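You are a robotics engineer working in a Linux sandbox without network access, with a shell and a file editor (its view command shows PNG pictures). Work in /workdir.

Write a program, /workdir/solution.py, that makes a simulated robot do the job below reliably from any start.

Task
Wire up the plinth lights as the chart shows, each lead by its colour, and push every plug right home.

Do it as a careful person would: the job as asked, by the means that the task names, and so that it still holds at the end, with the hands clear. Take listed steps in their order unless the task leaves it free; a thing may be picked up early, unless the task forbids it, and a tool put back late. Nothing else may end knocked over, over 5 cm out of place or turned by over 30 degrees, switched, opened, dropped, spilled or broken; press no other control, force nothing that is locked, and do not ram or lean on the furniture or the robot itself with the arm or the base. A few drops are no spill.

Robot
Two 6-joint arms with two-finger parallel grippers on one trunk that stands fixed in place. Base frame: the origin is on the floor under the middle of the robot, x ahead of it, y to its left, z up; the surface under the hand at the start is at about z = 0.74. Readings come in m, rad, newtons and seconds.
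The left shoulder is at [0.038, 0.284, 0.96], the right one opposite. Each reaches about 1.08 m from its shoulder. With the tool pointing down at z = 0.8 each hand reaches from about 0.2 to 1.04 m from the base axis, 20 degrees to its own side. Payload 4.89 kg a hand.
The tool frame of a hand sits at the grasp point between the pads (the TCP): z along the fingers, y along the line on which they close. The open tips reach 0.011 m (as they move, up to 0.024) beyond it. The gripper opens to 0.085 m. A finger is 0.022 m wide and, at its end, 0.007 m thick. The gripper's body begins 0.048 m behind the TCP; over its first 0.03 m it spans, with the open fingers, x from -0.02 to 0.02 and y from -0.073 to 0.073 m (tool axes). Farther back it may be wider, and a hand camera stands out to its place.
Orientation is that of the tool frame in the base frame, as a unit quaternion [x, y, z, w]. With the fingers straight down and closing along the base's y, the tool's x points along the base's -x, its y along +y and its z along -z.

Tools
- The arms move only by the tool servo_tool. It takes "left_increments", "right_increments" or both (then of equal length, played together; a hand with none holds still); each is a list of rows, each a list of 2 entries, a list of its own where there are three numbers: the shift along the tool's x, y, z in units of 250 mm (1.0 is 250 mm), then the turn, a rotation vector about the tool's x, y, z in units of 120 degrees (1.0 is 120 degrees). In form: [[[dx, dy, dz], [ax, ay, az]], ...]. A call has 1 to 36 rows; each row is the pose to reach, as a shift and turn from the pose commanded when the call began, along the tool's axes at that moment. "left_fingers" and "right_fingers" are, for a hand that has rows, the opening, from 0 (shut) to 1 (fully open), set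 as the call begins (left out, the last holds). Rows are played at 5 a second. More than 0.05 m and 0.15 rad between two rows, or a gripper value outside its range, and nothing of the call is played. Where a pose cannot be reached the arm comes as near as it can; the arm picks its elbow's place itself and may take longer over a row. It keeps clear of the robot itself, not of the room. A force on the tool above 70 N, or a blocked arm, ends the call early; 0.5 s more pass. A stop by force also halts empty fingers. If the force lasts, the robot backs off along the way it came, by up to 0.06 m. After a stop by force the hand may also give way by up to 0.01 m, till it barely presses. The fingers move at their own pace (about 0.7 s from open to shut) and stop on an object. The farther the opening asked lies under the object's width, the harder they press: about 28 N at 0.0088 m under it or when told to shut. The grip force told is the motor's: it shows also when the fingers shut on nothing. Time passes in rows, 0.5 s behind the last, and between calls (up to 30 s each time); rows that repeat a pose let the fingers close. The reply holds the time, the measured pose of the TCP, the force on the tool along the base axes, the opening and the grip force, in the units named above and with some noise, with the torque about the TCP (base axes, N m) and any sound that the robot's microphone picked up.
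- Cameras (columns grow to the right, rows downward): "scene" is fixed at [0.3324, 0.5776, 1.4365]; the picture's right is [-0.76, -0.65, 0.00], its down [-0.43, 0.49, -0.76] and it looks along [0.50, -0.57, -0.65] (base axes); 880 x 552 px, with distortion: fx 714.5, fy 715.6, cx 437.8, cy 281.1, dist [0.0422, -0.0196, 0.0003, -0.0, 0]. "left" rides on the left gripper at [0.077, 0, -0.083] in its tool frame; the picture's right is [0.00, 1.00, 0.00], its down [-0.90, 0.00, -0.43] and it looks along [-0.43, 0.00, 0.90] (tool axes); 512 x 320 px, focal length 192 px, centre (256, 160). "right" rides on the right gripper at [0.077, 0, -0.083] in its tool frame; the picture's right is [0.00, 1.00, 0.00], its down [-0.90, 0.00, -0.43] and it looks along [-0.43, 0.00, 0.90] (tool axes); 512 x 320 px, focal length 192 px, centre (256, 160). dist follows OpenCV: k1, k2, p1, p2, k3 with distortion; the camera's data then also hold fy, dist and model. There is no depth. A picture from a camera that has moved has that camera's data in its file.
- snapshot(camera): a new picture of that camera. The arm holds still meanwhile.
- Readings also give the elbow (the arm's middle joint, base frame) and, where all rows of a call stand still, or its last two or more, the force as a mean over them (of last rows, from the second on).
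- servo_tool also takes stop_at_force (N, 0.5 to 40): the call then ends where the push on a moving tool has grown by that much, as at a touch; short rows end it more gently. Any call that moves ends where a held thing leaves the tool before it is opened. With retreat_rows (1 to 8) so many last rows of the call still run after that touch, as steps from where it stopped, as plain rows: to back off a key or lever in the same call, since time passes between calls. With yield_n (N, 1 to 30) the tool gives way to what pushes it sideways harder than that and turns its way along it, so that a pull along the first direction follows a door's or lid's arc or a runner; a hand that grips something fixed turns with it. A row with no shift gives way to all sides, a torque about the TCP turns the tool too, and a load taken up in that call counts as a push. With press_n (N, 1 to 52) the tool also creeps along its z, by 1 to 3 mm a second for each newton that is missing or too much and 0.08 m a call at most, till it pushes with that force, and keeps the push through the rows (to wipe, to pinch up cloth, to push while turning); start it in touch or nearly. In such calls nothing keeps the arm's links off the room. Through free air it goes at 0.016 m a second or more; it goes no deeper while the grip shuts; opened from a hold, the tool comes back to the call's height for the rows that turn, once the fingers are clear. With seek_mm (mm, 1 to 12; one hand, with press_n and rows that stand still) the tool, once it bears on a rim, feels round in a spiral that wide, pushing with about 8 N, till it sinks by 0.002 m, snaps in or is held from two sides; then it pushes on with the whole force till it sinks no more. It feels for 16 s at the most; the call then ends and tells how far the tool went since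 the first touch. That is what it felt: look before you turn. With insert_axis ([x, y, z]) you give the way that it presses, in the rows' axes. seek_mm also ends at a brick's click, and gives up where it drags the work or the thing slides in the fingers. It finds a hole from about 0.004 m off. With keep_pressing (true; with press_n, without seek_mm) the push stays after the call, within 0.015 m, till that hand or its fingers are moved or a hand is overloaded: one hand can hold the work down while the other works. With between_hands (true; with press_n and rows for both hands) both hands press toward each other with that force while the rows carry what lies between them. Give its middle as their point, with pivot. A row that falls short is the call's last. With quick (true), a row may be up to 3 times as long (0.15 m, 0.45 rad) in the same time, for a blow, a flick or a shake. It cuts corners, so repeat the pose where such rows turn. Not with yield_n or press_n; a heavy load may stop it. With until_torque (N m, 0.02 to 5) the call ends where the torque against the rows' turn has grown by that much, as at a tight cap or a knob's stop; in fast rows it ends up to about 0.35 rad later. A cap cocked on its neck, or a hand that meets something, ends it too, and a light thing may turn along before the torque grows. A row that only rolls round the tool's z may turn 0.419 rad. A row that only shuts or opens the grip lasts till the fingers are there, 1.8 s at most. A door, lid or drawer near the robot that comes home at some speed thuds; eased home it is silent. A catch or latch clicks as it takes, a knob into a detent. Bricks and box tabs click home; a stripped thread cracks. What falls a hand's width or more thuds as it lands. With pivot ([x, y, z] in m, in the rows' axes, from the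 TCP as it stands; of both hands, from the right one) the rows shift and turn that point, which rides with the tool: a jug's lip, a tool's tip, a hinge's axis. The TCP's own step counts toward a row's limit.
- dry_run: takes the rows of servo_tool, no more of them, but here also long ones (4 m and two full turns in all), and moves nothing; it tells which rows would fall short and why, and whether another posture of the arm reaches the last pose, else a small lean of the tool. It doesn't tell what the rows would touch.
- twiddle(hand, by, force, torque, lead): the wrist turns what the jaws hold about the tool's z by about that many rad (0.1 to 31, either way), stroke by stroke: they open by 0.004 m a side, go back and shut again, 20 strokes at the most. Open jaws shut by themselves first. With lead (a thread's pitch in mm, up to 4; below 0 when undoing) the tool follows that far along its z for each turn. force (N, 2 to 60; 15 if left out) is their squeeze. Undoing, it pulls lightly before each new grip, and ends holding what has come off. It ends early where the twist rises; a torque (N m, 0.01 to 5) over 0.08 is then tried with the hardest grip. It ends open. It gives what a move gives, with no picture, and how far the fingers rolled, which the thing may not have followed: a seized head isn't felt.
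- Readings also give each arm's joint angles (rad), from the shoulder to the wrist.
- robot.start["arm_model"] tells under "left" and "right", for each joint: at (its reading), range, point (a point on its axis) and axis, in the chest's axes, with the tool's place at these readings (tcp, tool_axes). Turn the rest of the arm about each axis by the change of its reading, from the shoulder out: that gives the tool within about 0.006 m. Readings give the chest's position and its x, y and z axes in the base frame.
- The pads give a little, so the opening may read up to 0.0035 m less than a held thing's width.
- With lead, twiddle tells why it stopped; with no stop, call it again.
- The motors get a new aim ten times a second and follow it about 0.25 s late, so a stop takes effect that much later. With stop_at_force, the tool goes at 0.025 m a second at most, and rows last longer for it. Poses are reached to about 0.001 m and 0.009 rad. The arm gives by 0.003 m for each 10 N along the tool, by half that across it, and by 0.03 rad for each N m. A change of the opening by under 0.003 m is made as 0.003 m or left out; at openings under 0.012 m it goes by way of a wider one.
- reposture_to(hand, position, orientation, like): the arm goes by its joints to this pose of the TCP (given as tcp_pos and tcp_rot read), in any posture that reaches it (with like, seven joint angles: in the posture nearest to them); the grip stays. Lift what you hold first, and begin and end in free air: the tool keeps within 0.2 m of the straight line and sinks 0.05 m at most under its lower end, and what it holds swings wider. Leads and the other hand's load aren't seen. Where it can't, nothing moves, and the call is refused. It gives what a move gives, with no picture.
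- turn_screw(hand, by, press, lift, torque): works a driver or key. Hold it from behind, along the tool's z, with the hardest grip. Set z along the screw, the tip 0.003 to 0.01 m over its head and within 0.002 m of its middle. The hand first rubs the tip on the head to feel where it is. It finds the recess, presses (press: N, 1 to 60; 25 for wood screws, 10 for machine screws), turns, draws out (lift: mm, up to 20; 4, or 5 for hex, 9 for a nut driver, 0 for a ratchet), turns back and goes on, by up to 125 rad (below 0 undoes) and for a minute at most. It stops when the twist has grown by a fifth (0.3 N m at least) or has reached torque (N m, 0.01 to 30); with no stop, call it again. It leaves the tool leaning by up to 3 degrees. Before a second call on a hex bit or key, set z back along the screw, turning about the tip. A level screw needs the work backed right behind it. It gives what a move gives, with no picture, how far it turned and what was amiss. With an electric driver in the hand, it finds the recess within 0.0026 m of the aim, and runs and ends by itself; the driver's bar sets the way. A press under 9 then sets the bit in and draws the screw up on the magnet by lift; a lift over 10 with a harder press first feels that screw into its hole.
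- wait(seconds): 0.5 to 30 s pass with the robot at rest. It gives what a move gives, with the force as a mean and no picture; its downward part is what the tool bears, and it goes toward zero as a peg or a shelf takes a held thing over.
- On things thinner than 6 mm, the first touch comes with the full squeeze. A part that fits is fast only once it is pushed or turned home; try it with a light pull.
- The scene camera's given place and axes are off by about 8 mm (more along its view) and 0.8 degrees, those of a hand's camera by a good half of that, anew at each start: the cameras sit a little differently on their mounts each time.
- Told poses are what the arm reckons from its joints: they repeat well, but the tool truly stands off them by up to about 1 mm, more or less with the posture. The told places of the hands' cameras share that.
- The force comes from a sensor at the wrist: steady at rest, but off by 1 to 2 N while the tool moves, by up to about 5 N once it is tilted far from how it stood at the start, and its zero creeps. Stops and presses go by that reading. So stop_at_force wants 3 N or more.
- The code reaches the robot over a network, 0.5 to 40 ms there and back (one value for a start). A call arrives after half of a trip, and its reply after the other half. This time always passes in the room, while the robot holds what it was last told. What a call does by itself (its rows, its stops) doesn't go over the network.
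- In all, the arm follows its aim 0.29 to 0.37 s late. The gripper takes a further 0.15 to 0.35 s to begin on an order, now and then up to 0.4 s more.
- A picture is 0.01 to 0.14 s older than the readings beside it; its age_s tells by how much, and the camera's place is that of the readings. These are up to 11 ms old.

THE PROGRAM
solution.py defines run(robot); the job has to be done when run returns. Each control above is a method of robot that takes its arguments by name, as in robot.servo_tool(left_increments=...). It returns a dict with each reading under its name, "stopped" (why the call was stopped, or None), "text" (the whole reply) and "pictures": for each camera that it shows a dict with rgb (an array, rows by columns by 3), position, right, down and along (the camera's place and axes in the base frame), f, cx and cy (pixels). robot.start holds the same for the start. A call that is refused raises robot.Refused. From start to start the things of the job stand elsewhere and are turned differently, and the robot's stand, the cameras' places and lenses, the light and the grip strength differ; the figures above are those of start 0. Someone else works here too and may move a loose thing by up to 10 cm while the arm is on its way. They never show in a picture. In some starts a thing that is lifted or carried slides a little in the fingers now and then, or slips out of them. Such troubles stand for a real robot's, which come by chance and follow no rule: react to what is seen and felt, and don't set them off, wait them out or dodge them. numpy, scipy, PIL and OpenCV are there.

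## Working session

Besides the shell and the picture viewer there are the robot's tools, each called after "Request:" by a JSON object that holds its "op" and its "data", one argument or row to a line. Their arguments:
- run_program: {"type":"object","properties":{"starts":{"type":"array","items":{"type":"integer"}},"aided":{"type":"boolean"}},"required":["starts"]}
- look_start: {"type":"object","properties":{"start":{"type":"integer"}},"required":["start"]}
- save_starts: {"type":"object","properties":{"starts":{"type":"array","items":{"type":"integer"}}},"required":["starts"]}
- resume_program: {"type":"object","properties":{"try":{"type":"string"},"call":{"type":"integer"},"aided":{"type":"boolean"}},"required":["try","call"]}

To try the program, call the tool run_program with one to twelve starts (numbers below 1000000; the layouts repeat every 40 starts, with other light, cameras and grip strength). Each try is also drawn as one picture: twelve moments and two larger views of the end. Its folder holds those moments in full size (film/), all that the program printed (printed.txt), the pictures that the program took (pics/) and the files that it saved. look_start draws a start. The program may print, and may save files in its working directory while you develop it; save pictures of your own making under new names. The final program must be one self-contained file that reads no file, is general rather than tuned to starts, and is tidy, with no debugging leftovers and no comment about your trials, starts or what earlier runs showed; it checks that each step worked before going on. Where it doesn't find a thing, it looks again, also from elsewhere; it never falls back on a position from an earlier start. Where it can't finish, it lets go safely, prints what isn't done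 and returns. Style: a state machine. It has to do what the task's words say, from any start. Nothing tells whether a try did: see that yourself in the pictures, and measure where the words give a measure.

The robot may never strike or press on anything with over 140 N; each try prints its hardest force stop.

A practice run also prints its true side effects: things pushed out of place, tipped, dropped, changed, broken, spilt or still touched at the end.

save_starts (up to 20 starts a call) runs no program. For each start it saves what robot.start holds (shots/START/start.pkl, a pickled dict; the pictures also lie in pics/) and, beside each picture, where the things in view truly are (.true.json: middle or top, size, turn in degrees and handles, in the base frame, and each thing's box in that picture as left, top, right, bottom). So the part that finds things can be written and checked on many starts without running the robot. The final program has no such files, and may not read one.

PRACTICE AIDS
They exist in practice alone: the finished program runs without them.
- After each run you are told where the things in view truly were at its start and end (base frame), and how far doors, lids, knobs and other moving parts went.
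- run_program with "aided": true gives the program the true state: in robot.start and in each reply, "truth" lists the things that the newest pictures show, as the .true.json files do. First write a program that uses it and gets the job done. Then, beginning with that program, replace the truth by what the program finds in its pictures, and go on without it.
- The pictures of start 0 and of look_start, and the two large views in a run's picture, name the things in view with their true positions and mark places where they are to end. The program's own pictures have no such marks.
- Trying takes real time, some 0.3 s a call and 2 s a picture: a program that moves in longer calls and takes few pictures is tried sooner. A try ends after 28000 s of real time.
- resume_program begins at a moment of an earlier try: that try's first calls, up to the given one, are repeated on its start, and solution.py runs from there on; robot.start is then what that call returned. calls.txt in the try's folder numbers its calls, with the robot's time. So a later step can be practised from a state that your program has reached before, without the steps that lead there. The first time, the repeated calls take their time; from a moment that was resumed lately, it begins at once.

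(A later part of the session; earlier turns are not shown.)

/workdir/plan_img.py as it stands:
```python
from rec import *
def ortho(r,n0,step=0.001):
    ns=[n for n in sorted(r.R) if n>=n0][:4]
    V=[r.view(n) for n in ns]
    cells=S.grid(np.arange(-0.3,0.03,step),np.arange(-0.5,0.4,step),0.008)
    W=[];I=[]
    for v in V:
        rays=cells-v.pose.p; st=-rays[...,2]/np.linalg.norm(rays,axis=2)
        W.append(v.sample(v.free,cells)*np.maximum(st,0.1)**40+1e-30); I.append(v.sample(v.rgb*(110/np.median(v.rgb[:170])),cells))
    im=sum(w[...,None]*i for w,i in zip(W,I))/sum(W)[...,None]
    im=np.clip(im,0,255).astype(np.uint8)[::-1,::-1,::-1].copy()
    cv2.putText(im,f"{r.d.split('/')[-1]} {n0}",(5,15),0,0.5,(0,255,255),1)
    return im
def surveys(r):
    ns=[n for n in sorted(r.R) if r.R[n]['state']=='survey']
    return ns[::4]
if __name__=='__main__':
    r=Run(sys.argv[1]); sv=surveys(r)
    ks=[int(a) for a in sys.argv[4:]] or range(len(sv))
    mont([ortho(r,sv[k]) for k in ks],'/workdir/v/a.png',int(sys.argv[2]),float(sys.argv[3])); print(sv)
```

```bash
cd /workdir && cat src/a_head.py src/c_arms.py
```

```text
"""Wire up the plinth lights: twelve plugs of six leads into a row of seven boxes.

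All work is done in the bench frame: its origin lies on the table in the plane of the
boxes' fronts, x runs into the boxes, y along the row to the left, z up. Units: m, rad, N.
"""
import itertools
import re
from collections import Counter
from dataclasses import dataclass
from enum import Enum, auto

import cv2
import numpy as np
from scipy import ndimage
from scipy.optimize import least_squares
from scipy.sparse import csr_matrix
from scipy.sparse.csgraph import dijkstra
from scipy.spatial import cKDTree
from scipy.spatial.transform import Rotation

# ---------------------------------------------------------------- the job and its parts

CHART = {
    "black": ("SUPPLY OUT", "CONTROLLER POWER"),
    "white": ("DIMMER OUT", "CONTROLLER DIM"),
    "yellow": ("CONTROLLER SENSE", "SENSOR OUT"),
    "red": ("CONTROLLER LIGHT", "PLINTH 1 IN"),
    "blue": ("PLINTH 1 OUT", "PLINTH 2 IN"),
    "green": ("PLINTH 2 OUT", "PLINTH 3 IN"),
}
COLOUR_FOR = {socket: colour for colour, sockets in CHART.items() for socket in sockets}
SOCKETS = {  # place along the row, width and height of the mouth
    "SUPPLY OUT": (0.315, 0.0065, 0.0065),
    "DIMMER OUT": (0.233, 0.0046, 0.0046),
    "CONTROLLER DIM": (0.162, 0.0046, 0.0046),
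    "CONTROLLER POWER": (0.124, 0.0065, 0.0065),
    "CONTROLLER LIGHT": (0.086, 0.0065, 0.0065),
    "CONTROLLER SENSE": (0.048, 0.0132, 0.0094),
    "SENSOR OUT": (-0.021, 0.0132, 0.0094),
    "PLINTH 1 IN": (-0.094, 0.0065, 0.0065),
    "PLINTH 1 OUT": (-0.146, 0.0065, 0.0065),
    "PLINTH 2 IN": (-0.216, 0.0065, 0.0065),
    "PLINTH 2 OUT": (-0.268, 0.0065, 0.0065),
    "PLINTH 3 IN": (-0.338, 0.0065, 0.0065),
}
BOXES = [  # left side, right side, depth, shade of the top
    (0.348, 0.281, 0.088, 0.1), (0.260, 0.206, 0.060, 1.0), (0.184, 0.026, 0.060, 1.0),
    (0.006, -0.048, 0.050, 1.0), (-0.070, -0.170, 0.086, 0.85),
    (-0.192, -0.292, 0.086, 0.85), (-0.314, -0.414, 0.086, 0.85),
]
TABLE_Z = 0.74
TABLE_FRONT = -0.25
BOX_HEIGHT = 0.065
SOCKET_Z = 0.034

BODY_LENGTH, BODY_HEIGHT, SLEEVE_LENGTH = 0.028, 0.013, 0.009
BODY_WIDTH = {colour: 0.015 if colour == "yellow" else 0.013 for colour in CHART}
PIN_LENGTH = {colour: {"yellow": 0.013, "white": 0.014}.get(colour, 0.009) for colour in CHART}
PIN_WIDTH = {colour: {"yellow": 0.012, "white": 0.0035}.get(colour, 0.0055) for colour in CHART}

CORD_LENGTH = {colour: 0.35 if colour in ("black", "red") else 0.294 for colour in CHART}
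LINK = 0.002  # spacing of the points of a traced cord
NEUTRAL = ("black", "white")

MAX_OPENING = 0.085
FINGER_WIDTH, FINGER_THICKNESS = 0.022, 0.007
TIP_REACH = 0.024  # of nearly shut fingers, beyond the TCP
HANDS = ("left", "right")
LEANS = (0.15, 0.22, 0.3, 0.38, 0.46)  # of the fingers, forward; more lean gives more reach


# ---------------------------------------------------------------- geometry

def turn(axis, angle):
    return Rotation.from_euler(axis, angle).as_matrix()


def wrap(angle):
    return (angle + np.pi) % (2 * np.pi) - np.pi


def tool_axes(yaw=0.0, lean=0.0):
    """Fingers down, facing along yaw, their tips leant forward by lean."""
    return turn("z", yaw) @ turn("y", -lean) @ np.diag([-1.0, 1.0, -1.0])


@dataclass
class Pose:
    p: np.ndarray
    R: np.ndarray

    def __matmul__(self, other):
        return Pose(self.p + self.R @ other.p, self.R @ other.R)

    def inverse(self):
        return Pose(-self.R.T @ self.p, self.R.T)

    def carry(self, points):
        return np.asarray(points) @ self.R.T + self.p

    @property
    def heading(self):
        return np.arctan2(self.R[1, 0], self.R[0, 0])

    def at_height(self, z):
        return Pose(np.array([*self.p[:2], z]), self.R)

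    def shifted(self, shift):
        return Pose(self.p + np.asarray(shift, float), self.R)

    def towards(self, other, share):
        spin = Rotation.from_matrix(self.R.T @ other.R).as_rotvec()
        return Pose(self.p + share * (other.p - self.p),
                    self.R @ Rotation.from_rotvec(share * spin).as_matrix())

    def gap(self, other):
        return np.linalg.norm(other.p - self.p), Rotation.from_matrix(self.R.T @ other.R).magnitude()


def small_pose(values):
    return Pose(np.array(values[:3], float), Rotation.from_rotvec(values[3:6]).as_matrix())


def level_pose(x, y, z, yaw):
    return Pose(np.array([x, y, z], float), turn("z", yaw))


def tool_pose(x, y, z, yaw=0.0, lean=0.0):
    return Pose(np.array([x, y, z], float), tool_axes(yaw, lean))


# ---------------------------------------------------------------- pictures

class View:
    """A hand camera's picture and the camera's pose (right, down, along)."""

    def __init__(self, picture, pose=None):
        axes = np.stack([picture["right"], picture["down"], picture["along"]], axis=1)
        self.told = Pose(np.array(picture["position"], float), Rotation.from_matrix(axes).as_matrix())
        self.pose = pose or self.told
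        self.rgb = np.asarray(picture["rgb"], np.float32)
        self.grey = self.rgb.mean(axis=2)
        self.f = float(picture["f"])
        self.centre = np.array([picture["cx"], picture["cy"]]) - 0.5
        self.free = self._not_gripper()
        self.colours = None

    def _not_gripper(self):
        """The gripper is the dark thing that reaches in from the picture's lower edge."""
        top = int(0.54 * len(self.grey))
        dark = cv2.GaussianBlur(self.grey, (0, 0), 1.0) < 0.3 * np.percentile(self.grey[:top], 70)
        dark[:top] = False
        dark = cv2.morphologyEx(dark.astype(np.uint8), cv2.MORPH_OPEN, np.ones((3, 3), np.uint8))
        labels = cv2.connectedComponents(dark)[1]
        gripper = np.isin(labels, labels[-1][labels[-1] > 0]).astype(np.uint8)
        gripper = cv2.morphologyEx(gripper, cv2.MORPH_CLOSE, np.ones((11, 11), np.uint8))
        return (1 - cv2.dilate(gripper, np.ones((13, 13), np.uint8))).astype(np.float32)

    def project(self, points, pose=None):
        pose = pose or self.pose
        local = (np.asarray(points) - pose.p) @ pose.R
        return self.centre + self.f * local[..., :2] / np.maximum(local[..., 2:], 1e-3)

    def sample(self, image, points):
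        """The image's values at a two-dimensional array of points in space."""
        uv = np.clip(self.project(points), -50, 2000).astype(np.float32)
        return cv2.remap(image, uv[..., 0], uv[..., 1], cv2.INTER_LINEAR)

    def on_plane(self, axis, value):
        """For each pixel the point where its ray meets a plane across that axis."""
        rows, columns = np.indices(self.grey.shape)
        rays = np.stack([columns - self.centre[0], rows - self.centre[1],
                         np.full(rows.shape, self.f)], axis=-1) @ self.pose.R.T
        slope = np.where(np.abs(rays[..., axis]) < 1e-6, 1e-6, rays[..., axis])
        reach = (value - self.pose.p[axis]) / slope
        return self.pose.p + rays * np.where(reach > 0, reach, 1.0)[..., None]


def grid(xs, ys, z):
    x, y = np.meshgrid(xs, ys, indexing="ij")
    return np.stack([x, y, np.full(x.shape, z)], axis=-1)


# ---------------------------------------------------------------- finding the row of boxes

def row_template(step):
    """How the boxes' tops look from above, and the place of its first cell."""
    corner = (-0.03, -0.44)
    x, y = np.meshgrid(np.arange(corner[0], 0.1, step), np.arange(corner[1], 0.36, step), indexing="ij")
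    shades = np.full(x.shape, 0.5, np.float32)
    for left, right, depth, shade in BOXES:
        shades[(y < left) & (y > right) & (x > 0) & (x < depth)] = shade
    for left, right, _, _ in BOXES[-3:]:
        shades[np.hypot(x - 0.052, y - (left + right) / 2) < 0.029] = 1.05  # lamp
    shades[np.hypot(x - 0.04, y - SOCKETS["DIMMER OUT"][0]) < 0.016] = 0.2  # knob
    shades[(abs(x - 0.055) < 0.016) & (abs(y - SOCKETS["SUPPLY OUT"][0]) < 0.028)] = 0.8  # label
    return shades, corner


def locate_row(views):
    """The bench frame, roughly, from views in the base frame; with the quality of the match."""
    step = 0.003
    template, corner = row_template(step)
    ones = np.ones_like(template)
    cells = grid(np.arange(0.6, 1.15, step), np.arange(-0.72, 0.66, step), TABLE_Z + BOX_HEIGHT)

    def slide(image, kernel):
        return cv2.matchTemplate(image, kernel, cv2.TM_CCORR)

    best = (-1.0, None)
    for yaw in np.radians(np.arange(-12, 13)):
        points = cells @ turn("z", yaw).T
        total, weight = 0.0, 0.1 * template.size
        for view in views:
            seen = view.sample(view.free, points)
            shade = view.sample(view.grey, points) / 255
            count = slide(seen, ones) + 1
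            sum_shade, sum_template = slide(shade * seen, ones), slide(seen, template)
            cross = slide(shade * seen, template) - sum_shade * sum_template / count
            spread = ((slide(shade ** 2 * seen, ones) - sum_shade ** 2 / count)
                      * (slide(seen, template ** 2) - sum_template ** 2 / count))
            total = total + count * cross / np.sqrt(np.maximum(spread, 1.0))
            weight = weight + count
        match = total / weight
        cell = np.unravel_index(match.argmax(), match.shape)
        if match[cell] > best[0]:
            x, y, _ = turn("z", yaw) @ (cells[cell] - [*corner, 0])
            best = (float(match[cell]), level_pose(x, y, TABLE_Z, yaw))
    return best


def socket_point(name):
    return np.array([0.0, SOCKETS[name][0], SOCKET_Z])


def seated(socket, gap=0.0):
    """A plug's pose in line with the socket, its body that far from the box."""
    return level_pose(-BODY_LENGTH / 2 - gap, SOCKETS[socket][0], SOCKET_Z, 0.0)


def dark_spots(view):
    """Compact dark spots on the boxes' fronts: their y, z and width."""
    step = 0.0005
    ys = np.arange(-0.17, 0.17, step) + view.pose.p[1] - view.pose.R[1, 2] / view.pose.R[0, 2] * view.pose.p[0]
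    zs = SOCKET_Z + np.arange(-0.026, 0.026, step)
    z, y = np.meshgrid(zs, ys, indexing="ij")
    points = np.stack([np.zeros_like(y), y, z], axis=-1)
    shade = cv2.GaussianBlur(view.sample(view.grey, points), (0, 0), 0.8)
    seen = view.sample(view.free, points) > 0.99
    around = cv2.morphologyEx(cv2.GaussianBlur(shade, (0, 0), 1.5), cv2.MORPH_CLOSE, np.ones((31, 31), np.uint8))
    darkness = 1 - shade / np.maximum(around, 1)
    count, labels, boxes, _ = cv2.connectedComponentsWithStats((darkness > 0.42).astype(np.uint8))
    spots = []
    for label in range(1, count):
        width, height, area = boxes[label, 2:]
        if not (5 <= height <= 24 and 0.65 <= width / height <= 1.8 and area >= 0.66 * width * height):
            continue
        inner = cv2.dilate((labels == label).astype(np.uint8), np.ones((7, 7), np.uint8))
        ring = cv2.dilate(inner, np.ones((5, 5), np.uint8)) > inner
        if not seen[ring].all() or darkness[ring].max() > 0.36:
            continue
        weight = np.clip(darkness - np.median(darkness[ring]) - 0.08, 0, 0.5) * inner
        spots.append([np.sum(weight * y) / weight.sum(), np.sum(weight * z) / weight.sum(), width * step])
    return np.array(spots).reshape(-1, 3)


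def match_sockets(view, slack):
    """The sockets that the view shows, with their pixels; the view may be off by slack."""
    spots = dark_spots(view)
    names = list(SOCKETS)
    model = np.array([[SOCKETS[name][0], SOCKET_Z, SOCKETS[name][1]] for name in names])
    alike = np.abs(spots[:, None, 2] - model[None, :, 2]) < 0.0035
    apart = np.linalg.norm(spots[:, None, :2] - model[None, :, :2], axis=2)
    best = (0.0, [])
    for spot, socket in zip(*np.nonzero(alike & (apart < slack))):
        for scale in np.arange(1 - 9 * slack, 1 + 9 * slack, 0.015):
            moved = spots[spot, :2] + scale * (model[:, :2] - model[socket, :2])
            misses = np.linalg.norm(spots[:, None, :2] - moved[None], axis=2)
            pairs = list(zip(*np.nonzero(alike & (misses < 0.003))))
            score = sum(1 - misses[pair] / 0.006 for pair in pairs) - 0.5 * apart[spot, socket] / slack
            if len(pairs) >= 2 and score > best[0]:
                best = (score, pairs)
    return [(names[socket], view.project([0.0, *spots[spot, :2]])) for spot, socket in best[1]]


def calibrate(views, rough):
    """Solve for the bench frame and the camera's seat on its mount from views of the sockets.

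    Returns both, or None where the sightings don't agree.
    """
    def unpack(values):
        return level_pose(*values[:4]), small_pose(values[4:])

    guess = np.array([*rough.p, rough.heading, 0, 0, 0, 0, 0, 0])
    doubt = np.array([0.02, 0.02, 0.003, 0.05, 0.015, 0.015, 0.015, 0.03, 0.03, 0.03])
    values = guess
    for slack in (0.035, 0.015, 0.008, 0.005):
        bench, seat = unpack(values)
        sightings = []
        for view in views:
            view.pose = bench.inverse() @ view.told @ seat
            found = match_sockets(view, slack)
            if found:
                sightings.append((view, np.array([socket_point(name) for name, _ in found]),
                                  np.array([pixel for _, pixel in found])))
        if len(sightings) < 4:
            return None

        def errors(trial):
            bench, seat = unpack(trial)
            return np.concatenate([(view.project(points, bench.inverse() @ view.told @ seat) - pixels).ravel()
                                   for view, points, pixels in sightings] + [(trial - guess) / doubt])

        fit = least_squares(errors, values, loss="soft_l1", f_scale=0.4, x_scale=doubt)
        values = fit.x
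    misses = np.linalg.norm(fit.fun[:-len(guess)].reshape(-1, 2), axis=1)
    if np.sum(misses < 1.0) < max(11, 0.8 * len(misses)):
        return None
    return unpack(values)


# ---------------------------------------------------------------- the arms

class Arm:
    """One arm: its aim, its camera's seat and its own estimate of the bench frame."""

    def __init__(self, name, start):
        self.name = name
        self.side = 1.0 if name == "left" else -1.0
        self.bench = level_pose(0, 0, 0, 0)
        self.seat = level_pose(0, 0, 0, 0)
        self.reply = start
        self.aim = self.told()
        self.camera = self.told().inverse() @ View(start["pictures"][name]).told
        self._measure_links(start)

    def _measure_links(self, start):
        model = start["arm_model"][self.name]
        points, axes = np.array(model["point"]), np.array(model["axis"])
        across = axes[1] / np.linalg.norm(axes[1])

        def length(a, b):
            return np.linalg.norm((b - a) - (b - a) @ across * across)

        self.shoulder = points[0] + start["chest position"]
        self.span = length(points[1], points[3]) + length(points[3], points[4])
        self.wrist_link = abs((points[6] - points[5]) @ axes[5])
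        self.tool_link = abs((np.array(model["tcp"]) - points[5]) @ axes[6])
        self.offset = (np.array(model["tcp"]) - points[0]) @ across

    def stretch(self, pose):
        """How much of its span the arm needs for a pose in the bench frame."""
        pose = self.bench @ pose
        wrist = pose.p - self.tool_link * pose.R[:, 2] - self.shoulder
        bearing = np.arctan2(wrist[1], wrist[0]) - np.arcsin(self.offset / max(np.hypot(*wrist[:2]), 0.2))
        across = np.array([-np.sin(bearing), np.cos(bearing), 0.0])
        link = np.cross(pose.R[:, 2], across)
        elbow_end = wrist - self.offset * across - self.wrist_link * link / np.linalg.norm(link)
        return np.linalg.norm(elbow_end) / self.span

    def reaches(self, *poses):
        return all(self.stretch(pose) < 0.975 for pose in poses)

    def within_reach(self, pose):
        """The pose, drawn back from the boxes as far as the arm needs."""
        while not self.reaches(pose) and pose.p[0] > TABLE_FRONT:
            pose = pose.shifted([-0.005, 0, 0])
        return pose

    def told(self):
        return Pose(np.array(self.reply[self.name + "_tcp_pos"], float),
                    Rotation.from_quat(self.reply[self.name + "_tcp_rot"]).as_matrix())

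    @property
    def pose(self):
        return self.bench.inverse() @ self.told()

    @property
    def target(self):
        return self.bench.inverse() @ self.aim

    @property
    def force(self):
        return self.bench.R.T @ np.array(self.reply[self.name + "_ft_force"], float)

    @property
    def opening(self):
        return self.reply[self.name + "_grip_width"]

    @property
    def squeeze(self):
        return self.reply[self.name + "_grip_force"]


class Rig:
    """Moves the arms through poses in the bench frame and takes their pictures."""

    def __init__(self, robot):
        self.robot = robot
        self.arms = {name: Arm(name, robot.start) for name in HANDS}
        self.snapped = False  # whether a plug has been heard to snap home since this was cleared

    def other(self, arm):
        return self.arms["right" if arm.name == "left" else "left"]

    def move(self, arm, *path, **options):
        return self.move_all({arm: path}, **options)

    def move_all(self, paths, opening=None, step=0.045, rest=2, in_touch=False, **options):
        """Play the arms' paths together. Returns why they stopped early, or None."""
        tracks = {arm: self._track(arm, path, step) for arm, path in paths.items()}
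        length = max(len(track) for track in tracks.values()) + rest
        for first in range(0, length, 36):
            call, aims = dict(options), {}
            for arm, track in tracks.items():
                poses = (track + track[-1:] * length)[first:min(first + 36, length)]
                call[arm.name + "_increments"] = [self._row(arm.aim.inverse() @ pose) for pose in poses]
                if opening is not None:
                    call[arm.name + "_fingers"] = float(np.clip(opening / MAX_OPENING, 0, 1))
                aims[arm] = poses[-1]
            reply = self.robot.servo_tool(**call)
            self.snapped |= re.search("heard:.*(snap|click)", reply["text"]) is not None
            for arm in self.arms.values():
                arm.reply = reply
            for arm, aim in aims.items():
                if reply["stopped"] or (not in_touch and aim.gap(arm.told())[0] > 0.004):
                    arm.aim = arm.told()
                else:
                    arm.aim = aim if in_touch else aim.towards(arm.told(), 0.4)
            if reply["stopped"]:
                return reply["stopped"]
        return None

    @staticmethod
    def _track(arm, path, step):
        track, last = [], arm.aim
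        for pose in path:
            goal = arm.bench @ pose
            distance, angle = last.gap(goal)
            count = int(max(1, np.ceil(distance / step), np.ceil(angle / 0.13)))
            track += [last.towards(goal, k / count) for k in range(1, count + 1)]
            last = goal
        return track

    @staticmethod
    def _row(change):
        spin = Rotation.from_matrix(change.R).as_rotvec()
        return [(change.p / 0.25).tolist(), (spin / np.radians(120)).tolist()]

    def settle(self, arm, pose):
        """Go to the pose, and make up for what the arm falls short."""
        self.move(arm, pose, step=0.012)
        for _ in range(3):
            if arm.pose.gap(pose)[0] < 0.0007:
                break
            arm.aim = arm.aim.towards(arm.told(), 0.7)
            self.move(arm, pose)

    def lift_clear(self, arm, height):
        """Rise to that height. Where a cord holds the fingers, give it slack and try again."""
        for _ in range(5):
            pose = arm.pose
            rise = height - pose.p[2]
            if rise < 0.005 or not self.move(arm, pose.shifted([-0.004, 0, min(rise, 0.03)]), pose.shifted([-0.01, 0, rise]),
                                             step=0.006, stop_at_force=5):
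                return True
            pull = arm.force * [1, 1, 0]
            self.move(arm, arm.pose.shifted(0.025 * pull / (np.linalg.norm(pull) + 1e-6) - [0, 0, 0.005]),
                      step=0.004, stop_at_force=4)
        return False

    def look(self, arm):
        view = View(self.robot.snapshot(camera=arm.name)["pictures"][arm.name])
        view.pose = arm.bench.inverse() @ view.told @ arm.seat
        return view
```

```bash
cd /workdir && cat src/d_grasp.py src/x_debug.py t9.py mk.sh mkres.sh src/x_resume.py resume_table.py; grep -n "choose" runs/018_start50/log.txt | cut -c1-200 | head -30
```

```text
# ---------------------------------------------------------------- planning a grasp

def relief(views, colour, centre):
    """The places round the centre where this lead lies: x, y, height and radius of each."""
    step = 0.0015
    span, heights = np.arange(-56, 57) * step, np.arange(0, 0.056, 0.002)
    cells = np.concatenate([grid(span, span, z) for z in heights]) + [*centre[:2], 0]
    evidence, weight = 0.3 * np.log(0.05), 0.3
    for view in views:
        own = solid_map(view, colour) * (ramp(view.contrast, 0.75, 0.55) if colour == "black" else 1)
        known = view.sample(view.usable * (1 - other_leads(view, colour) * (1 - own)), cells)
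        evidence = evidence + known * np.log(view.sample(cv2.GaussianBlur(own, (0, 0), 0.9), cells) + 0.05)
        weight = weight + known
    score = (np.exp(evidence / weight) * (weight > 2.0)).reshape(len(heights), len(span), len(span))
    there = score.max(axis=0) > 0.42
    smooth = ndimage.gaussian_filter(score, (0.5, 1, 1))
    peak = np.maximum(smooth - 0.85 * smooth.max(axis=0), 1e-9)
    height = np.tensordot(heights, peak, 1) / peak.sum(axis=0)
    thick = cv2.morphologyEx(ndimage.binary_fill_holes(there).astype(np.uint8) if colour == "black" else there.astype(np.uint8),
                             cv2.MORPH_OPEN, cv2.getStructuringElement(cv2.MORPH_ELLIPSE, (8, 8))) > 0
    radius = np.where(thick, BODY_HEIGHT / 2, 0.002)
    return np.column_stack([cells[:len(span)][there][:, :2], np.maximum(height, radius)[there], radius[there]])


def obstacles_near(views, colour, plug):
    """Cords and other plugs round the plug: x, y, height and radius of each point."""
    found = []
    for name in CHART:
        points = relief(views, name, plug.p)
        along, across, _ = np.abs(plug.inverse().carry(points[:, :3]) + [0.002, 0, 0]).T
        beside = across - BODY_WIDTH[colour] / 2
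        if name == colour:
            behind = (plug.inverse().carry(points[:, :3])[:, 0] < 0) & (across < 0.007) & (points[:, 2] < 0.013)
            points = points[~((along < 0.036) & (beside < 0.005) | behind)]
        elif name in NEUTRAL:  # the plug's own shadow and its bright pin
            points = points[~((along < 0.032) & (beside < 0.004) & (points[:, 2] < 0.0065))]
        found.append(points)
    return np.concatenate(found)


def hand_points(opening):
    """Points on the outside of the gripper and its camera, in the tool frame."""
    half = opening / 2
    sections = [(TIP_REACH, 0.011, half + 0.007), (-0.012, 0.012, half + 0.011), (-0.022, 0.016, half + 0.03),
                (-0.035, 0.02, 0.055), (-0.048, 0.02, 0.066), (-0.08, 0.038, 0.066)]
    points = [[x * a, y * b, z] for z, x, y in sections for a in (-1, 1) for b in (-1, -0.5, 0, 0.5, 1)]
    return np.array(points + [[0.085 + x, y, -0.09 + z] for x, y, z in itertools.product((-0.025, 0.025), repeat=3)])


def clears_boxes(pose, opening):
    x, _, z = pose.carry(hand_points(opening)).T
    return not np.any((x > -0.002) & (z < BOX_HEIGHT + 0.003) | (x > 0.01) & (z < 0.088) | (x > 0.08))


def tips_pose(plug, lean, along=0.0, across=0.0, height=0.0015):
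    """The tool's pose at a plug, with the fingers' lowest corners that high above its underside."""
    frame = plug.shifted([0, 0, -BODY_HEIGHT / 2])
    axes = frame.R @ tool_axes(0.0, lean)
    tips = frame.carry([along - 0.002, across, height + FINGER_WIDTH / 2 * abs(np.sin(lean))])
    return Pose(tips - TIP_REACH * axes[:, 2], axes)


@dataclass
class Approach:
    """The way of the open fingers: down at the first pose, then on through the others."""
    poses: list
    opening: float
    back_out: float = 0.0  # how far the plug has to be drawn back from under a cord before it is lifted
    cost: float = 0.0


ABOVE_PLUG = BODY_HEIGHT + 0.0025


def approach_routes():
    """Routes of the finger tips to the plug, as (along, across, height), with a cost for each.

    Where a cord is in the way the fingers come down next to it and push it aside: over the
    plug if the cord hangs high, else along the table from before or behind the plug.
    """
    for height, shift in itertools.product((0.0015, 0.005), (0.0, -0.003, -0.006, 0.002)):
        end, cost = (shift, 0.0, height), 200 * abs(shift) + 150 * (height - 0.0015)
        yield [end], cost
        if shift in (0.0, -0.003):
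            for along, across in itertools.product((-0.03, -0.015, 0, 0.015, 0.03), np.arange(-6, 7) * 0.0075):
                yield [(along, across, ABOVE_PLUG), (shift, 0.0, ABOVE_PLUG), end], cost + 0.6 + 15 * np.hypot(along, across)
        if shift == 0.0:
            for along in (-0.06, -0.05, -0.04, -0.03, -0.02, -0.01, 0.01, 0.02, 0.03):
                yield [(along, 0.0, height), end], cost + 0.6 + 15 * abs(along)
            for along, across in itertools.product((0.044, 0.056), np.arange(-6, 7) * 0.0075):
                yield [(along, across, height), (along, 0.0, height), end], cost + 0.6 + 15 * (along + abs(across))


def plan_approach(arm, colour, plug, lean, obstacles, filled):
    """The way down round the plug that disturbs the least, or None."""
    frame = plug.shifted([0, 0, -BODY_HEIGHT / 2]).inverse()
    points, radius = frame.carry(obstacles[:, :3]), obstacles[:, 3]
    fixed = frame.carry(np.array([seated(name).carry([x, y, 0.0065]) for name in filled for y in (-0.009, 0.009)
                                  for x in np.arange(-0.034, 0.015, 0.008)]).reshape(-1, 3))
    stiffness = np.where(radius > 0.003, 3.0, 0.3) + (points[:, 2] > 0.018) * 5 * np.exp((obstacles[:, 0] + 0.055) / 0.012)

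    def within(items, place, reach):
        lag = 0.5 * lean * items[:, 2]
        return ((np.abs(items[:, 0] - place[0] + 0.002 + lag) < FINGER_WIDTH / 2 + 0.0015 + lag)
                & (np.abs(items[:, 1] - place[1]) < reach))

    on_nose = within(points, (0.022, 0.0), BODY_WIDTH[colour] / 2) & (points[:, 2] > 0.008)
    options = []
    for (route, cost), room in itertools.product(approach_routes(), (0.009, 0.006)):
        reach = (BODY_WIDTH[colour] + room) / 2 + FINGER_THICKNESS + 0.0005
        level = route[0][2]
        tall = points[:, 2] + radius > level + 0.001
        places = [a + (np.array(b) - a) * share for a, b in zip(route, route[1:]) for share in (0.25, 0.5, 0.75, 1)]
        if any(within(fixed, place, reach + 0.002).any() for place in [route[0]] + places):
            continue
        landed_on = tall & within(points, route[0], reach + 0.002 * (len(route) > 1))
        swept = tall & np.any([within(points, place, reach) for place in places] or [landed_on], axis=0)
        pinched = (within(points, route[-1], reach) & (points[:, 2] + radius > route[-1][2] + 0.001)
                   & (points[:, 2] < level + 0.002))
        cost += 0.15 * np.sum(landed_on | pinched) + 0.02 * stiffness[swept].sum() + 100 * (0.009 - room)
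        back_out = 0.035 - min(route[0][0], 0) if np.sum(on_nose | swept & (route[0][0] < -0.005)) > 4 else 0.0
        options.append((cost + 25 * back_out, len(options), route, BODY_WIDTH[colour] + room, back_out))
    for cost, _, route, opening, back_out in sorted(options):
        poses = [tips_pose(plug, lean, *place) for place in route]
        if arm.reaches(*poses) and all(clears_boxes(pose, opening) for pose in poses):
            return Approach(poses, opening, back_out, cost)
    return None


import pickle, time, traceback
def log(*a):
    with open('log.txt','a') as f: print(*a,file=f)
def fmt(pose):
    return f"{(pose.p[:2]*1000).round(1).tolist()} {np.degrees(pose.heading):.0f}deg"
REC=[]
class Spy:
    def __init__(s,robot): s.r=robot; s.start=robot.start; s.Refused=robot.Refused; s.n=0; s.job=None; s.truth=None; s.state=None
    def __getattr__(s,name):
        def call(**kw):
            s.n+=1
            r=getattr(s.r,name)(**kw); j=s.job
            if name=='snapshot':
                s.truth=r.get('truth'); e=j.errand
                if kw['camera'] in HANDS:
                    a=j.rig.arms[kw['camera']]
                    REC.append(dict(n=s.n,cam=kw['camera'],state=s.state,truth=s.truth,bench=a.bench.__dict__,seat=a.seat.__dict__,tool=a.pose.__dict__,opening=a.opening,
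                        colour=e and e.colour,socket=e and e.socket,plug=e and e.plug.__dict__,held=e and e.held and e.held.__dict__,lean=e and e.lean,empty=set(j.empty)))
                    if e and s.truth and s.state not in('survey','calibrate','verify') and (s.state!='inspect' or a.pose.p[2]<0.1):
                        ref=(a.pose@e.held).p if e.held else e.plug.p
                        T=[(a.bench.inverse().carry(t['centre']),t) for t in s.truth if t['name']==e.colour+' plug']
                        if T:
                            p,t=min(T,key=lambda pt:np.linalg.norm(pt[0]-ref)); yaw=np.radians(t['yaw']+90)
                            p=p+{'yellow':-0.002,'white':-0.0025}.get(e.colour,0)*np.array([np.cos(yaw),np.sin(yaw),0])
                            log(f"    {s.n} look true {(p*1000).round(1).tolist()} yaw {wrap(yaw)*57.3:.0f} tilt {t.get('tilt')} true-est {((p-ref)*1000).round(1).tolist()}")
            elif j.errand and j.errand.arm and s.state not in('survey','inspect','verify'):
                a=j.errand.arm; old=a.reply; a.reply=r
                log(f"    {s.n} t={r['time_s']:.0f} tcp {(a.pose.p*1000).round(1).tolist()} F {a.force.round(1).tolist()} w {a.opening*1000:.1f} g {r[a.name+'_grip_force']} {(r['stopped'] or '').replace('the force on the tool changed by as much as was asked','TOUCH').split('; the commanded')[0].split('):')[-1]}",[l for l in r['text'].split('\n') if l.startswith('heard')] or '','SEEK' if 'seek_mm' in kw else '')
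                a.reply=old
            elif r.get('stopped') or 'heard' in r['text']: log('    STOP',s.n,r['stopped'],[l for l in r['text'].split('\n') if l.startswith('heard')])
            return r
        return call
def hooked(spy):
    job=Wiring(spy); spy.job=job
    def hook(name):
        f=getattr(job,name)
        def g():
            spy.state=name; t=time.process_time(); n=spy.n
            nxt=f(); e=job.errand; extra=''
            if name=='survey':
                L=job.layout; extra=' '.join(sorted({f"{c[:3]}>{x.other[:3]}" for c in CHART for x in L.crossings[c] if x.on_top and (L.wanted[c] or L.wanted[x.other])}))+(f" MISSING {L.missing()}" if L.missing() else '')
            if name in('choose','regrip') and e and e.arm and nxt is not State.VERIFY:
                extra=f"{e.colour} -> {e.socket or fmt(e.spot)} {e.arm.name} lean {e.lean} plug {fmt(e.plug)}"
                if e.tug: extra+=f" tug {(e.tug[0].p[:2]*1000).round().tolist()} -> {(e.tug[1].p[:2]*1000).round().tolist()}"
            if name=='inspect' and e.approach:
                z=tips_pose(e.plug,e.lean,height=0); route=[((p.p-z.p)@e.plug.R*1000).round().astype(int).tolist() for p in e.approach.poses]
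                extra=f"plug {fmt(e.plug)} misfit {job.misfit:.2f} open {e.approach.opening:.3f} route {route} back {e.approach.back_out:.3f} cost {e.approach.cost:.1f}"
            elif name=='inspect': extra=f"misfit {getattr(job,'misfit',9):.2f}"
            if name=='verify': extra=' '.join(f"{COLOUR_FOR[k][:3]}:{g}/{m}" for k,g,m in getattr(job,'gaps',[])); job.gaps=[]
            log(f"{name}[{n+1}-{spy.n}] -> {nxt.name} ({time.process_time()-t:.1f}s) {extra}")
            return nxt
        setattr(job,name,g)
    for st in State:
        if st is not State.DONE: hook(st.name.lower())
    return job
def run(robot):
    job=hooked(Spy(robot))
    try: job.run()
    except Exception:
        log(traceback.format_exc()); raise
    finally: pickle.dump(REC,open('rec.pkl','wb'))
from plan_img import *
import itertools,time
COL=dict(black=(255,0,255),white=(255,255,0),red=(0,128,255),yellow=(0,255,255),green=(0,255,0),blue=(255,128,0))
class Fake:
    Refused=ValueError
    def __init__(s): s.start=pickle.load(open('shots/4/start.pkl','rb'))
def job_at(r,n):
    ns=[k for k in sorted(r.R) if k>=n][:4]
    job=S.Wiring(Fake()); job.empty=set(r.R[ns[0]]['empty'])
    for k in ns: job.rig.arms[r.R[k]['cam']].bench=S.Pose(**r.R[k]['bench'])
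    job.layout=S.Layout(S.Plan([r.view(k) for k in ns],(-0.3,0.0),(-0.5,0.4),job.filled),job.empty)
    return job
def draw(job,name,z=2):
    L=job.layout; P=L.plan
    im=cv2.resize(np.clip((P.rgb-25)*1.2,0,255).astype(np.uint8)[::-1,::-1,::-1],None,fx=z,fy=z,interpolation=cv2.INTER_CUBIC)
    px=lambda p:(int(((P.cells[0,-1,1]-p[1])/P.STEP+.5)*z),int(((P.cells[-1,0,0]-p[0])/P.STEP+.5)*z))
    for c,l in L.lines.items():
        for p in l[::4]: cv2.circle(im,px(p),1,COL[c],-1)
        for x in L.crossings[c]:
            if x.on_top: cv2.circle(im,px(l[x.index]),9,COL[c],1)
    e=job.errand
    if e:
        cv2.circle(im,px(e.plug.p),22,(255,255,255),1)
        if e.tug: cv2.arrowedLine(im,px(e.tug[0].p),px(e.tug[1].p),(255,255,255),2)
        else: cv2.arrowedLine(im,px(e.plug.p),px((e.spot or S.seated(e.socket)).p),(0,0,0),1)
    cv2.putText(im,name,(5,15),0,0.5,(0,255,255),1)
    return im
if __name__=='__main__':
    ims=[]
    for a in sys.argv[1:]:
        d,n,*m=a.split(':'); r=Run(d); t=time.time(); job=job_at(r,int(n))
        if m: job.misses.update({k:2 for k in S.SOCKETS})
        st=job.choose(); e=job.errand
        print(a,st.name,e and (e.colour,e.socket,e.arm and e.arm.name),job.layout.missing(),round(time.time()-t,1))
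        ims.append(draw(job,a+' '+st.name))
    mont(ims,'v/a.png',2,0.75)
cd /workdir
cat src/[a-f]_*.py > clean.py
if [ "$1" = clean ]; then cp clean.py solution.py; else cat clean.py src/x_debug.py > solution.py; fi
python3 -c "import solution"
cd /workdir; sh mk.sh
cat resume_table.py src/x_resume.py >> solution.py; python3 -c "import solution"
def run(robot):
    d,n,first_state,extra=RESUME[min(RESUME,key=lambda t:abs(t-robot.start['time_s']))]
    R=pickle.load(open(f'/workdir/runs/{d}/rec.pkl','rb'))
    spy=Spy(robot); spy.n=n; now=robot.start; spy.start=pickle.load(open(f"/workdir/shots/{d.split('start')[1]}/start.pkl",'rb'))
    job=hooked(spy)
    for arm in job.rig.arms.values():
        arm.reply=now; arm.aim=arm.told(); r=[x for x in R if x['cam']==arm.name][-1]
        arm.bench=Pose(**r['bench']); arm.seat=Pose(**r['seat'])
    job.empty=set(([x for x in R if x['n']>n] or R[-1:])[0]['empty'])
    exec(extra)
    state=State[first_state]
    try:
        while state is not State.DONE and not (hasattr(job,'stop') and job.stop(job)): state=getattr(job,state.name.lower())()
        log('LEFT',job.empty,job.unsnapped)
    except Exception:
        log(traceback.format_exc()); raise
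    finally: pickle.dump(REC,open('rec.pkl','wb'))
RESUME={1007.2:('016_start16',557,'REGRIP','job.suspect={"CONTROLLER SENSE"}; job.tested={"CONTROLLER POWER"}')}
4:choose[22-21] -> INSPECT (0.1s) black -> SUPPLY OUT left lean 0.15 plug [-112.5, 181.0] 0deg
39:choose[61-60] -> INSPECT (0.0s) black -> CONTROLLER POWER left lean 0.15 plug [-112.5, 107.5] -30deg
75:choose[111-110] -> TUG (0.1s) white -> DIMMER OUT left lean 0.0 plug [-108.0, 142.6] -11deg tug [-131.0, 208.0] -> [-90.0, 282.0]
90:choose[138-137] -> INSPECT (0.0s) yellow -> CONTROLLER SENSE left lean 0.15 plug [-171.0, 37.0] -10deg
127:choose[189-188] -> TUG (0.1s) red -> CONTROLLER LIGHT right lean 0.0 plug [-219.7, 52.0] 75deg tug [-163.0, -20.0] -> [-74.0, 44.0]
139:choose[213-212] -> TUG (0.1s) red -> CONTROLLER LIGHT right lean 0.0 plug [-218.2, 53.5] 76deg tug [-186.0, -14.0] -> [-82.0, -50.0]
154:choose[240-239] -> INSPECT (0.1s) yellow -> SENSOR OUT right lean 0.15 plug [-202.5, -71.0] -90deg
191:choose[291-290] -> INSPECT (0.0s) red -> CONTROLLER LIGHT left lean 0.15 plug [-46.5, 73.0] 30deg
200:choose[319-318] -> TUG (0.3s) red -> PLINTH 1 IN right lean 0.0 plug [-15.0, 11.5] 60deg tug [-82.0, -53.0] -> [-180.0, -102.0]
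215:choose[346-345] -> INSPECT (0.0s) red -> PLINTH 1 IN right lean 0.15 plug [-94.5, -48.5] 40deg
251:choose[396-395] -> TUG (0.4s) red -> CONTROLLER LIGHT left lean 0.0 plug [-60.0, 64.0] 50deg tug [-96.0, 31.0] -> [-125.0, 3.0]
266:choose[423-422] -> INSPECT (0.0s) red -> CONTROLLER LIGHT left lean 0.15 plug [-88.5, 31.0] 40deg
303:choose[474-473] -> INSPECT (0.0s) green -> PLINTH 3 IN right lean 0.15 plug [-63.0, -242.0] -20deg
332:choose[524-523] -> INSPECT (0.0s) green -> PLINTH 2 OUT right lean 0.15 plug [-42.0, -177.5] 30deg
361:choose[574-573] -> INSPECT (0.0s) blue -> PLINTH 1 OUT right lean 0.15 plug [-114.0, -365.0] 30deg
398:choose[625-624] -> INSPECT (0.0s) blue -> PLINTH 2 IN right lean 0.15 plug [-87.0, -357.5] -60deg
435:choose[676-675] -> VERIFY (0.0s) 
```

```bash
cd /workdir && cat runs/018_start50/log.txt | sed -n 1,92p | grep -v "^    [0-9]* t=" | cut -c1-200; python3 t9.py 018_start50:18 018_start50:56 018_start50:95 018_start50:122 018_start50:173 018_start50:660 | cut -c1-200
```

```text
find_row[1-0] -> CALIBRATE (0.7s) 
calibrate[1-15] -> SURVEY (0.8s) 
survey[16-21] -> CHOOSE (5.0s) bla>whi yel>red
choose[22-21] -> INSPECT (0.1s) black -> SUPPLY OUT left lean 0.15 plug [-112.5, 181.0] 0deg
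    29 look true [-115.6, 178.9, 7.1] yaw -2 tilt 90 true-est [-1.7, 1.2, 0.6]
inspect[22-29] -> GRASP (1.5s) plug [-115.2, 177.5] -5deg misfit 0.06 open 0.019 route [[-20, 0, 2], [0, 0, 2]] back 0.055 cost 2.7
    34 look true [-115.6, 177.9, 7.1] yaw -5 tilt 90 true-est [-0.5, -0.5, 0.6]
grasp[30-34] -> CARRY (0.0s) 
    37 look true [-60.5, 313.8, 61.1] yaw 0 tilt 90 true-est [-0.6, -0.6, 0.6]
carry[35-37] -> ENTER (0.0s) 
    40 look true [-22.5, 314.8, 48.1] yaw 0 tilt 90 true-est [-0.1, 0.3, 0.2]
enter[38-43] -> PUSH (0.0s) 
    45 look true [-13.5, 314.8, 34.1] yaw 0 tilt 90 true-est [0.1, -0.1, -0.1]
    50 look true [-13.5, 314.8, 34.1] yaw 0 tilt 90 true-est [0.5, -0.3, 0.1]
push[44-50] -> PRESS_HOME (0.0s) 
    52 look true [-13.5, 314.8, 34.1] yaw 0 tilt 89 true-est [0.4, -0.3, -0.0]
press_home[51-52] -> RELEASE (0.0s) 
release[53-54] -> SURVEY (0.0s) 
survey[55-60] -> CHOOSE (4.6s) yel>red
choose[61-60] -> INSPECT (0.0s) black -> CONTROLLER POWER left lean 0.15 plug [-112.5, 107.5] -30deg
    68 look true [-116.7, 108.9, 6.1] yaw -30 tilt 90 true-est [-0.1, -0.2, -0.4]
inspect[61-68] -> GRASP (1.5s) plug [-116.7, 109.2] -30deg misfit 0.13 open 0.022 route [[0, 0, 2]] back 0.000 cost 0.0
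    73 look true [-115.7, 108.9, 7.1] yaw -30 tilt 90 true-est [1.2, -0.0, 0.6]
grasp[69-73] -> CARRY (0.0s) 
    75 look true [-59.6, 123.8, 60.1] yaw 0 tilt 90 true-est [0.1, -0.3, 0.7]
carry[74-75] -> ENTER (0.0s) 
    78 look true [-22.6, 123.8, 48.1] yaw 0 tilt 90 true-est [0.9, -0.6, 0.3]
enter[76-81] -> PUSH (0.0s) 
    83 look true [-13.6, 123.8, 34.1] yaw 0 tilt 90 true-est [-0.2, -0.3, 0.1]
    88 look true [-13.6, 123.8, 34.1] yaw 0 tilt 90 true-est [0.4, -0.3, 0.1]
push[82-88] -> PRESS_HOME (0.0s) 
    90 look true [-13.6, 123.8, 34.1] yaw 0 tilt 90 true-est [0.3, -0.2, 0.1]
press_home[89-90] -> RELEASE (0.0s) 
release[91-92] -> SURVEY (0.0s) 
survey[93-98] -> SURVEY (4.1s) bla>whi yel>red MISSING ['white']
survey[99-104] -> SURVEY (4.0s) bla>whi MISSING ['white']
survey[105-110] -> CHOOSE (3.9s) bla>whi yel>red MISSING ['white']
choose[111-110] -> TUG (0.1s) white -> DIMMER OUT left lean 0.0 plug [-108.0, 142.6] -11deg tug [-131.0, 208.0] -> [-90.0, 282.0]
    117 look true [31.9, 194.5, 6.1] yaw 6 tilt 90 true-est [139.9, 51.9, -0.4]
tug[111-117] -> RELEASE (0.0s) 
release[118-119] -> SURVEY (0.0s) 
survey[120-125] -> SURVEY (4.0s) bla>whi yel>red MISSING ['white']
survey[126-131] -> SURVEY (4.3s) bla>whi MISSING ['white']
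survey[132-137] -> CHOOSE (4.0s) yel>red MISSING ['white']
choose[138-137] -> INSPECT (0.0s) yellow -> CONTROLLER SENSE left lean 0.15 plug [-171.0, 37.0] -10deg
    145 look true [-169.7, 37.2, 7.1] yaw -8 tilt 89 true-est [0.8, -0.4, 0.6]
inspect[138-145] -> GRASP (1.4s) plug [-170.4, 37.5] -9deg misfit 0.09 open 0.024 route [[0, 0, 2]] back 0.000 cost 0.0
018_start50:18 INSPECT ('black', 'SUPPLY OUT', 'left') [] 5.2
018_start50:56 INSPECT ('black', 'CONTROLLER POWER', 'left') [] 5.0
018_start50:95 TUG ('white', 'DIMMER OUT', 'left') ['white'] 5.0
018_start50:122 TUG ('white', 'DIMMER OUT', 'left') ['white'] 4.7
018_start50:173 TUG ('white', 'DIMMER OUT', 'left') ['white'] 4.4
018_start50:660 TUG ('white', 'DIMMER OUT', 'left') ['white'] 1.6
```

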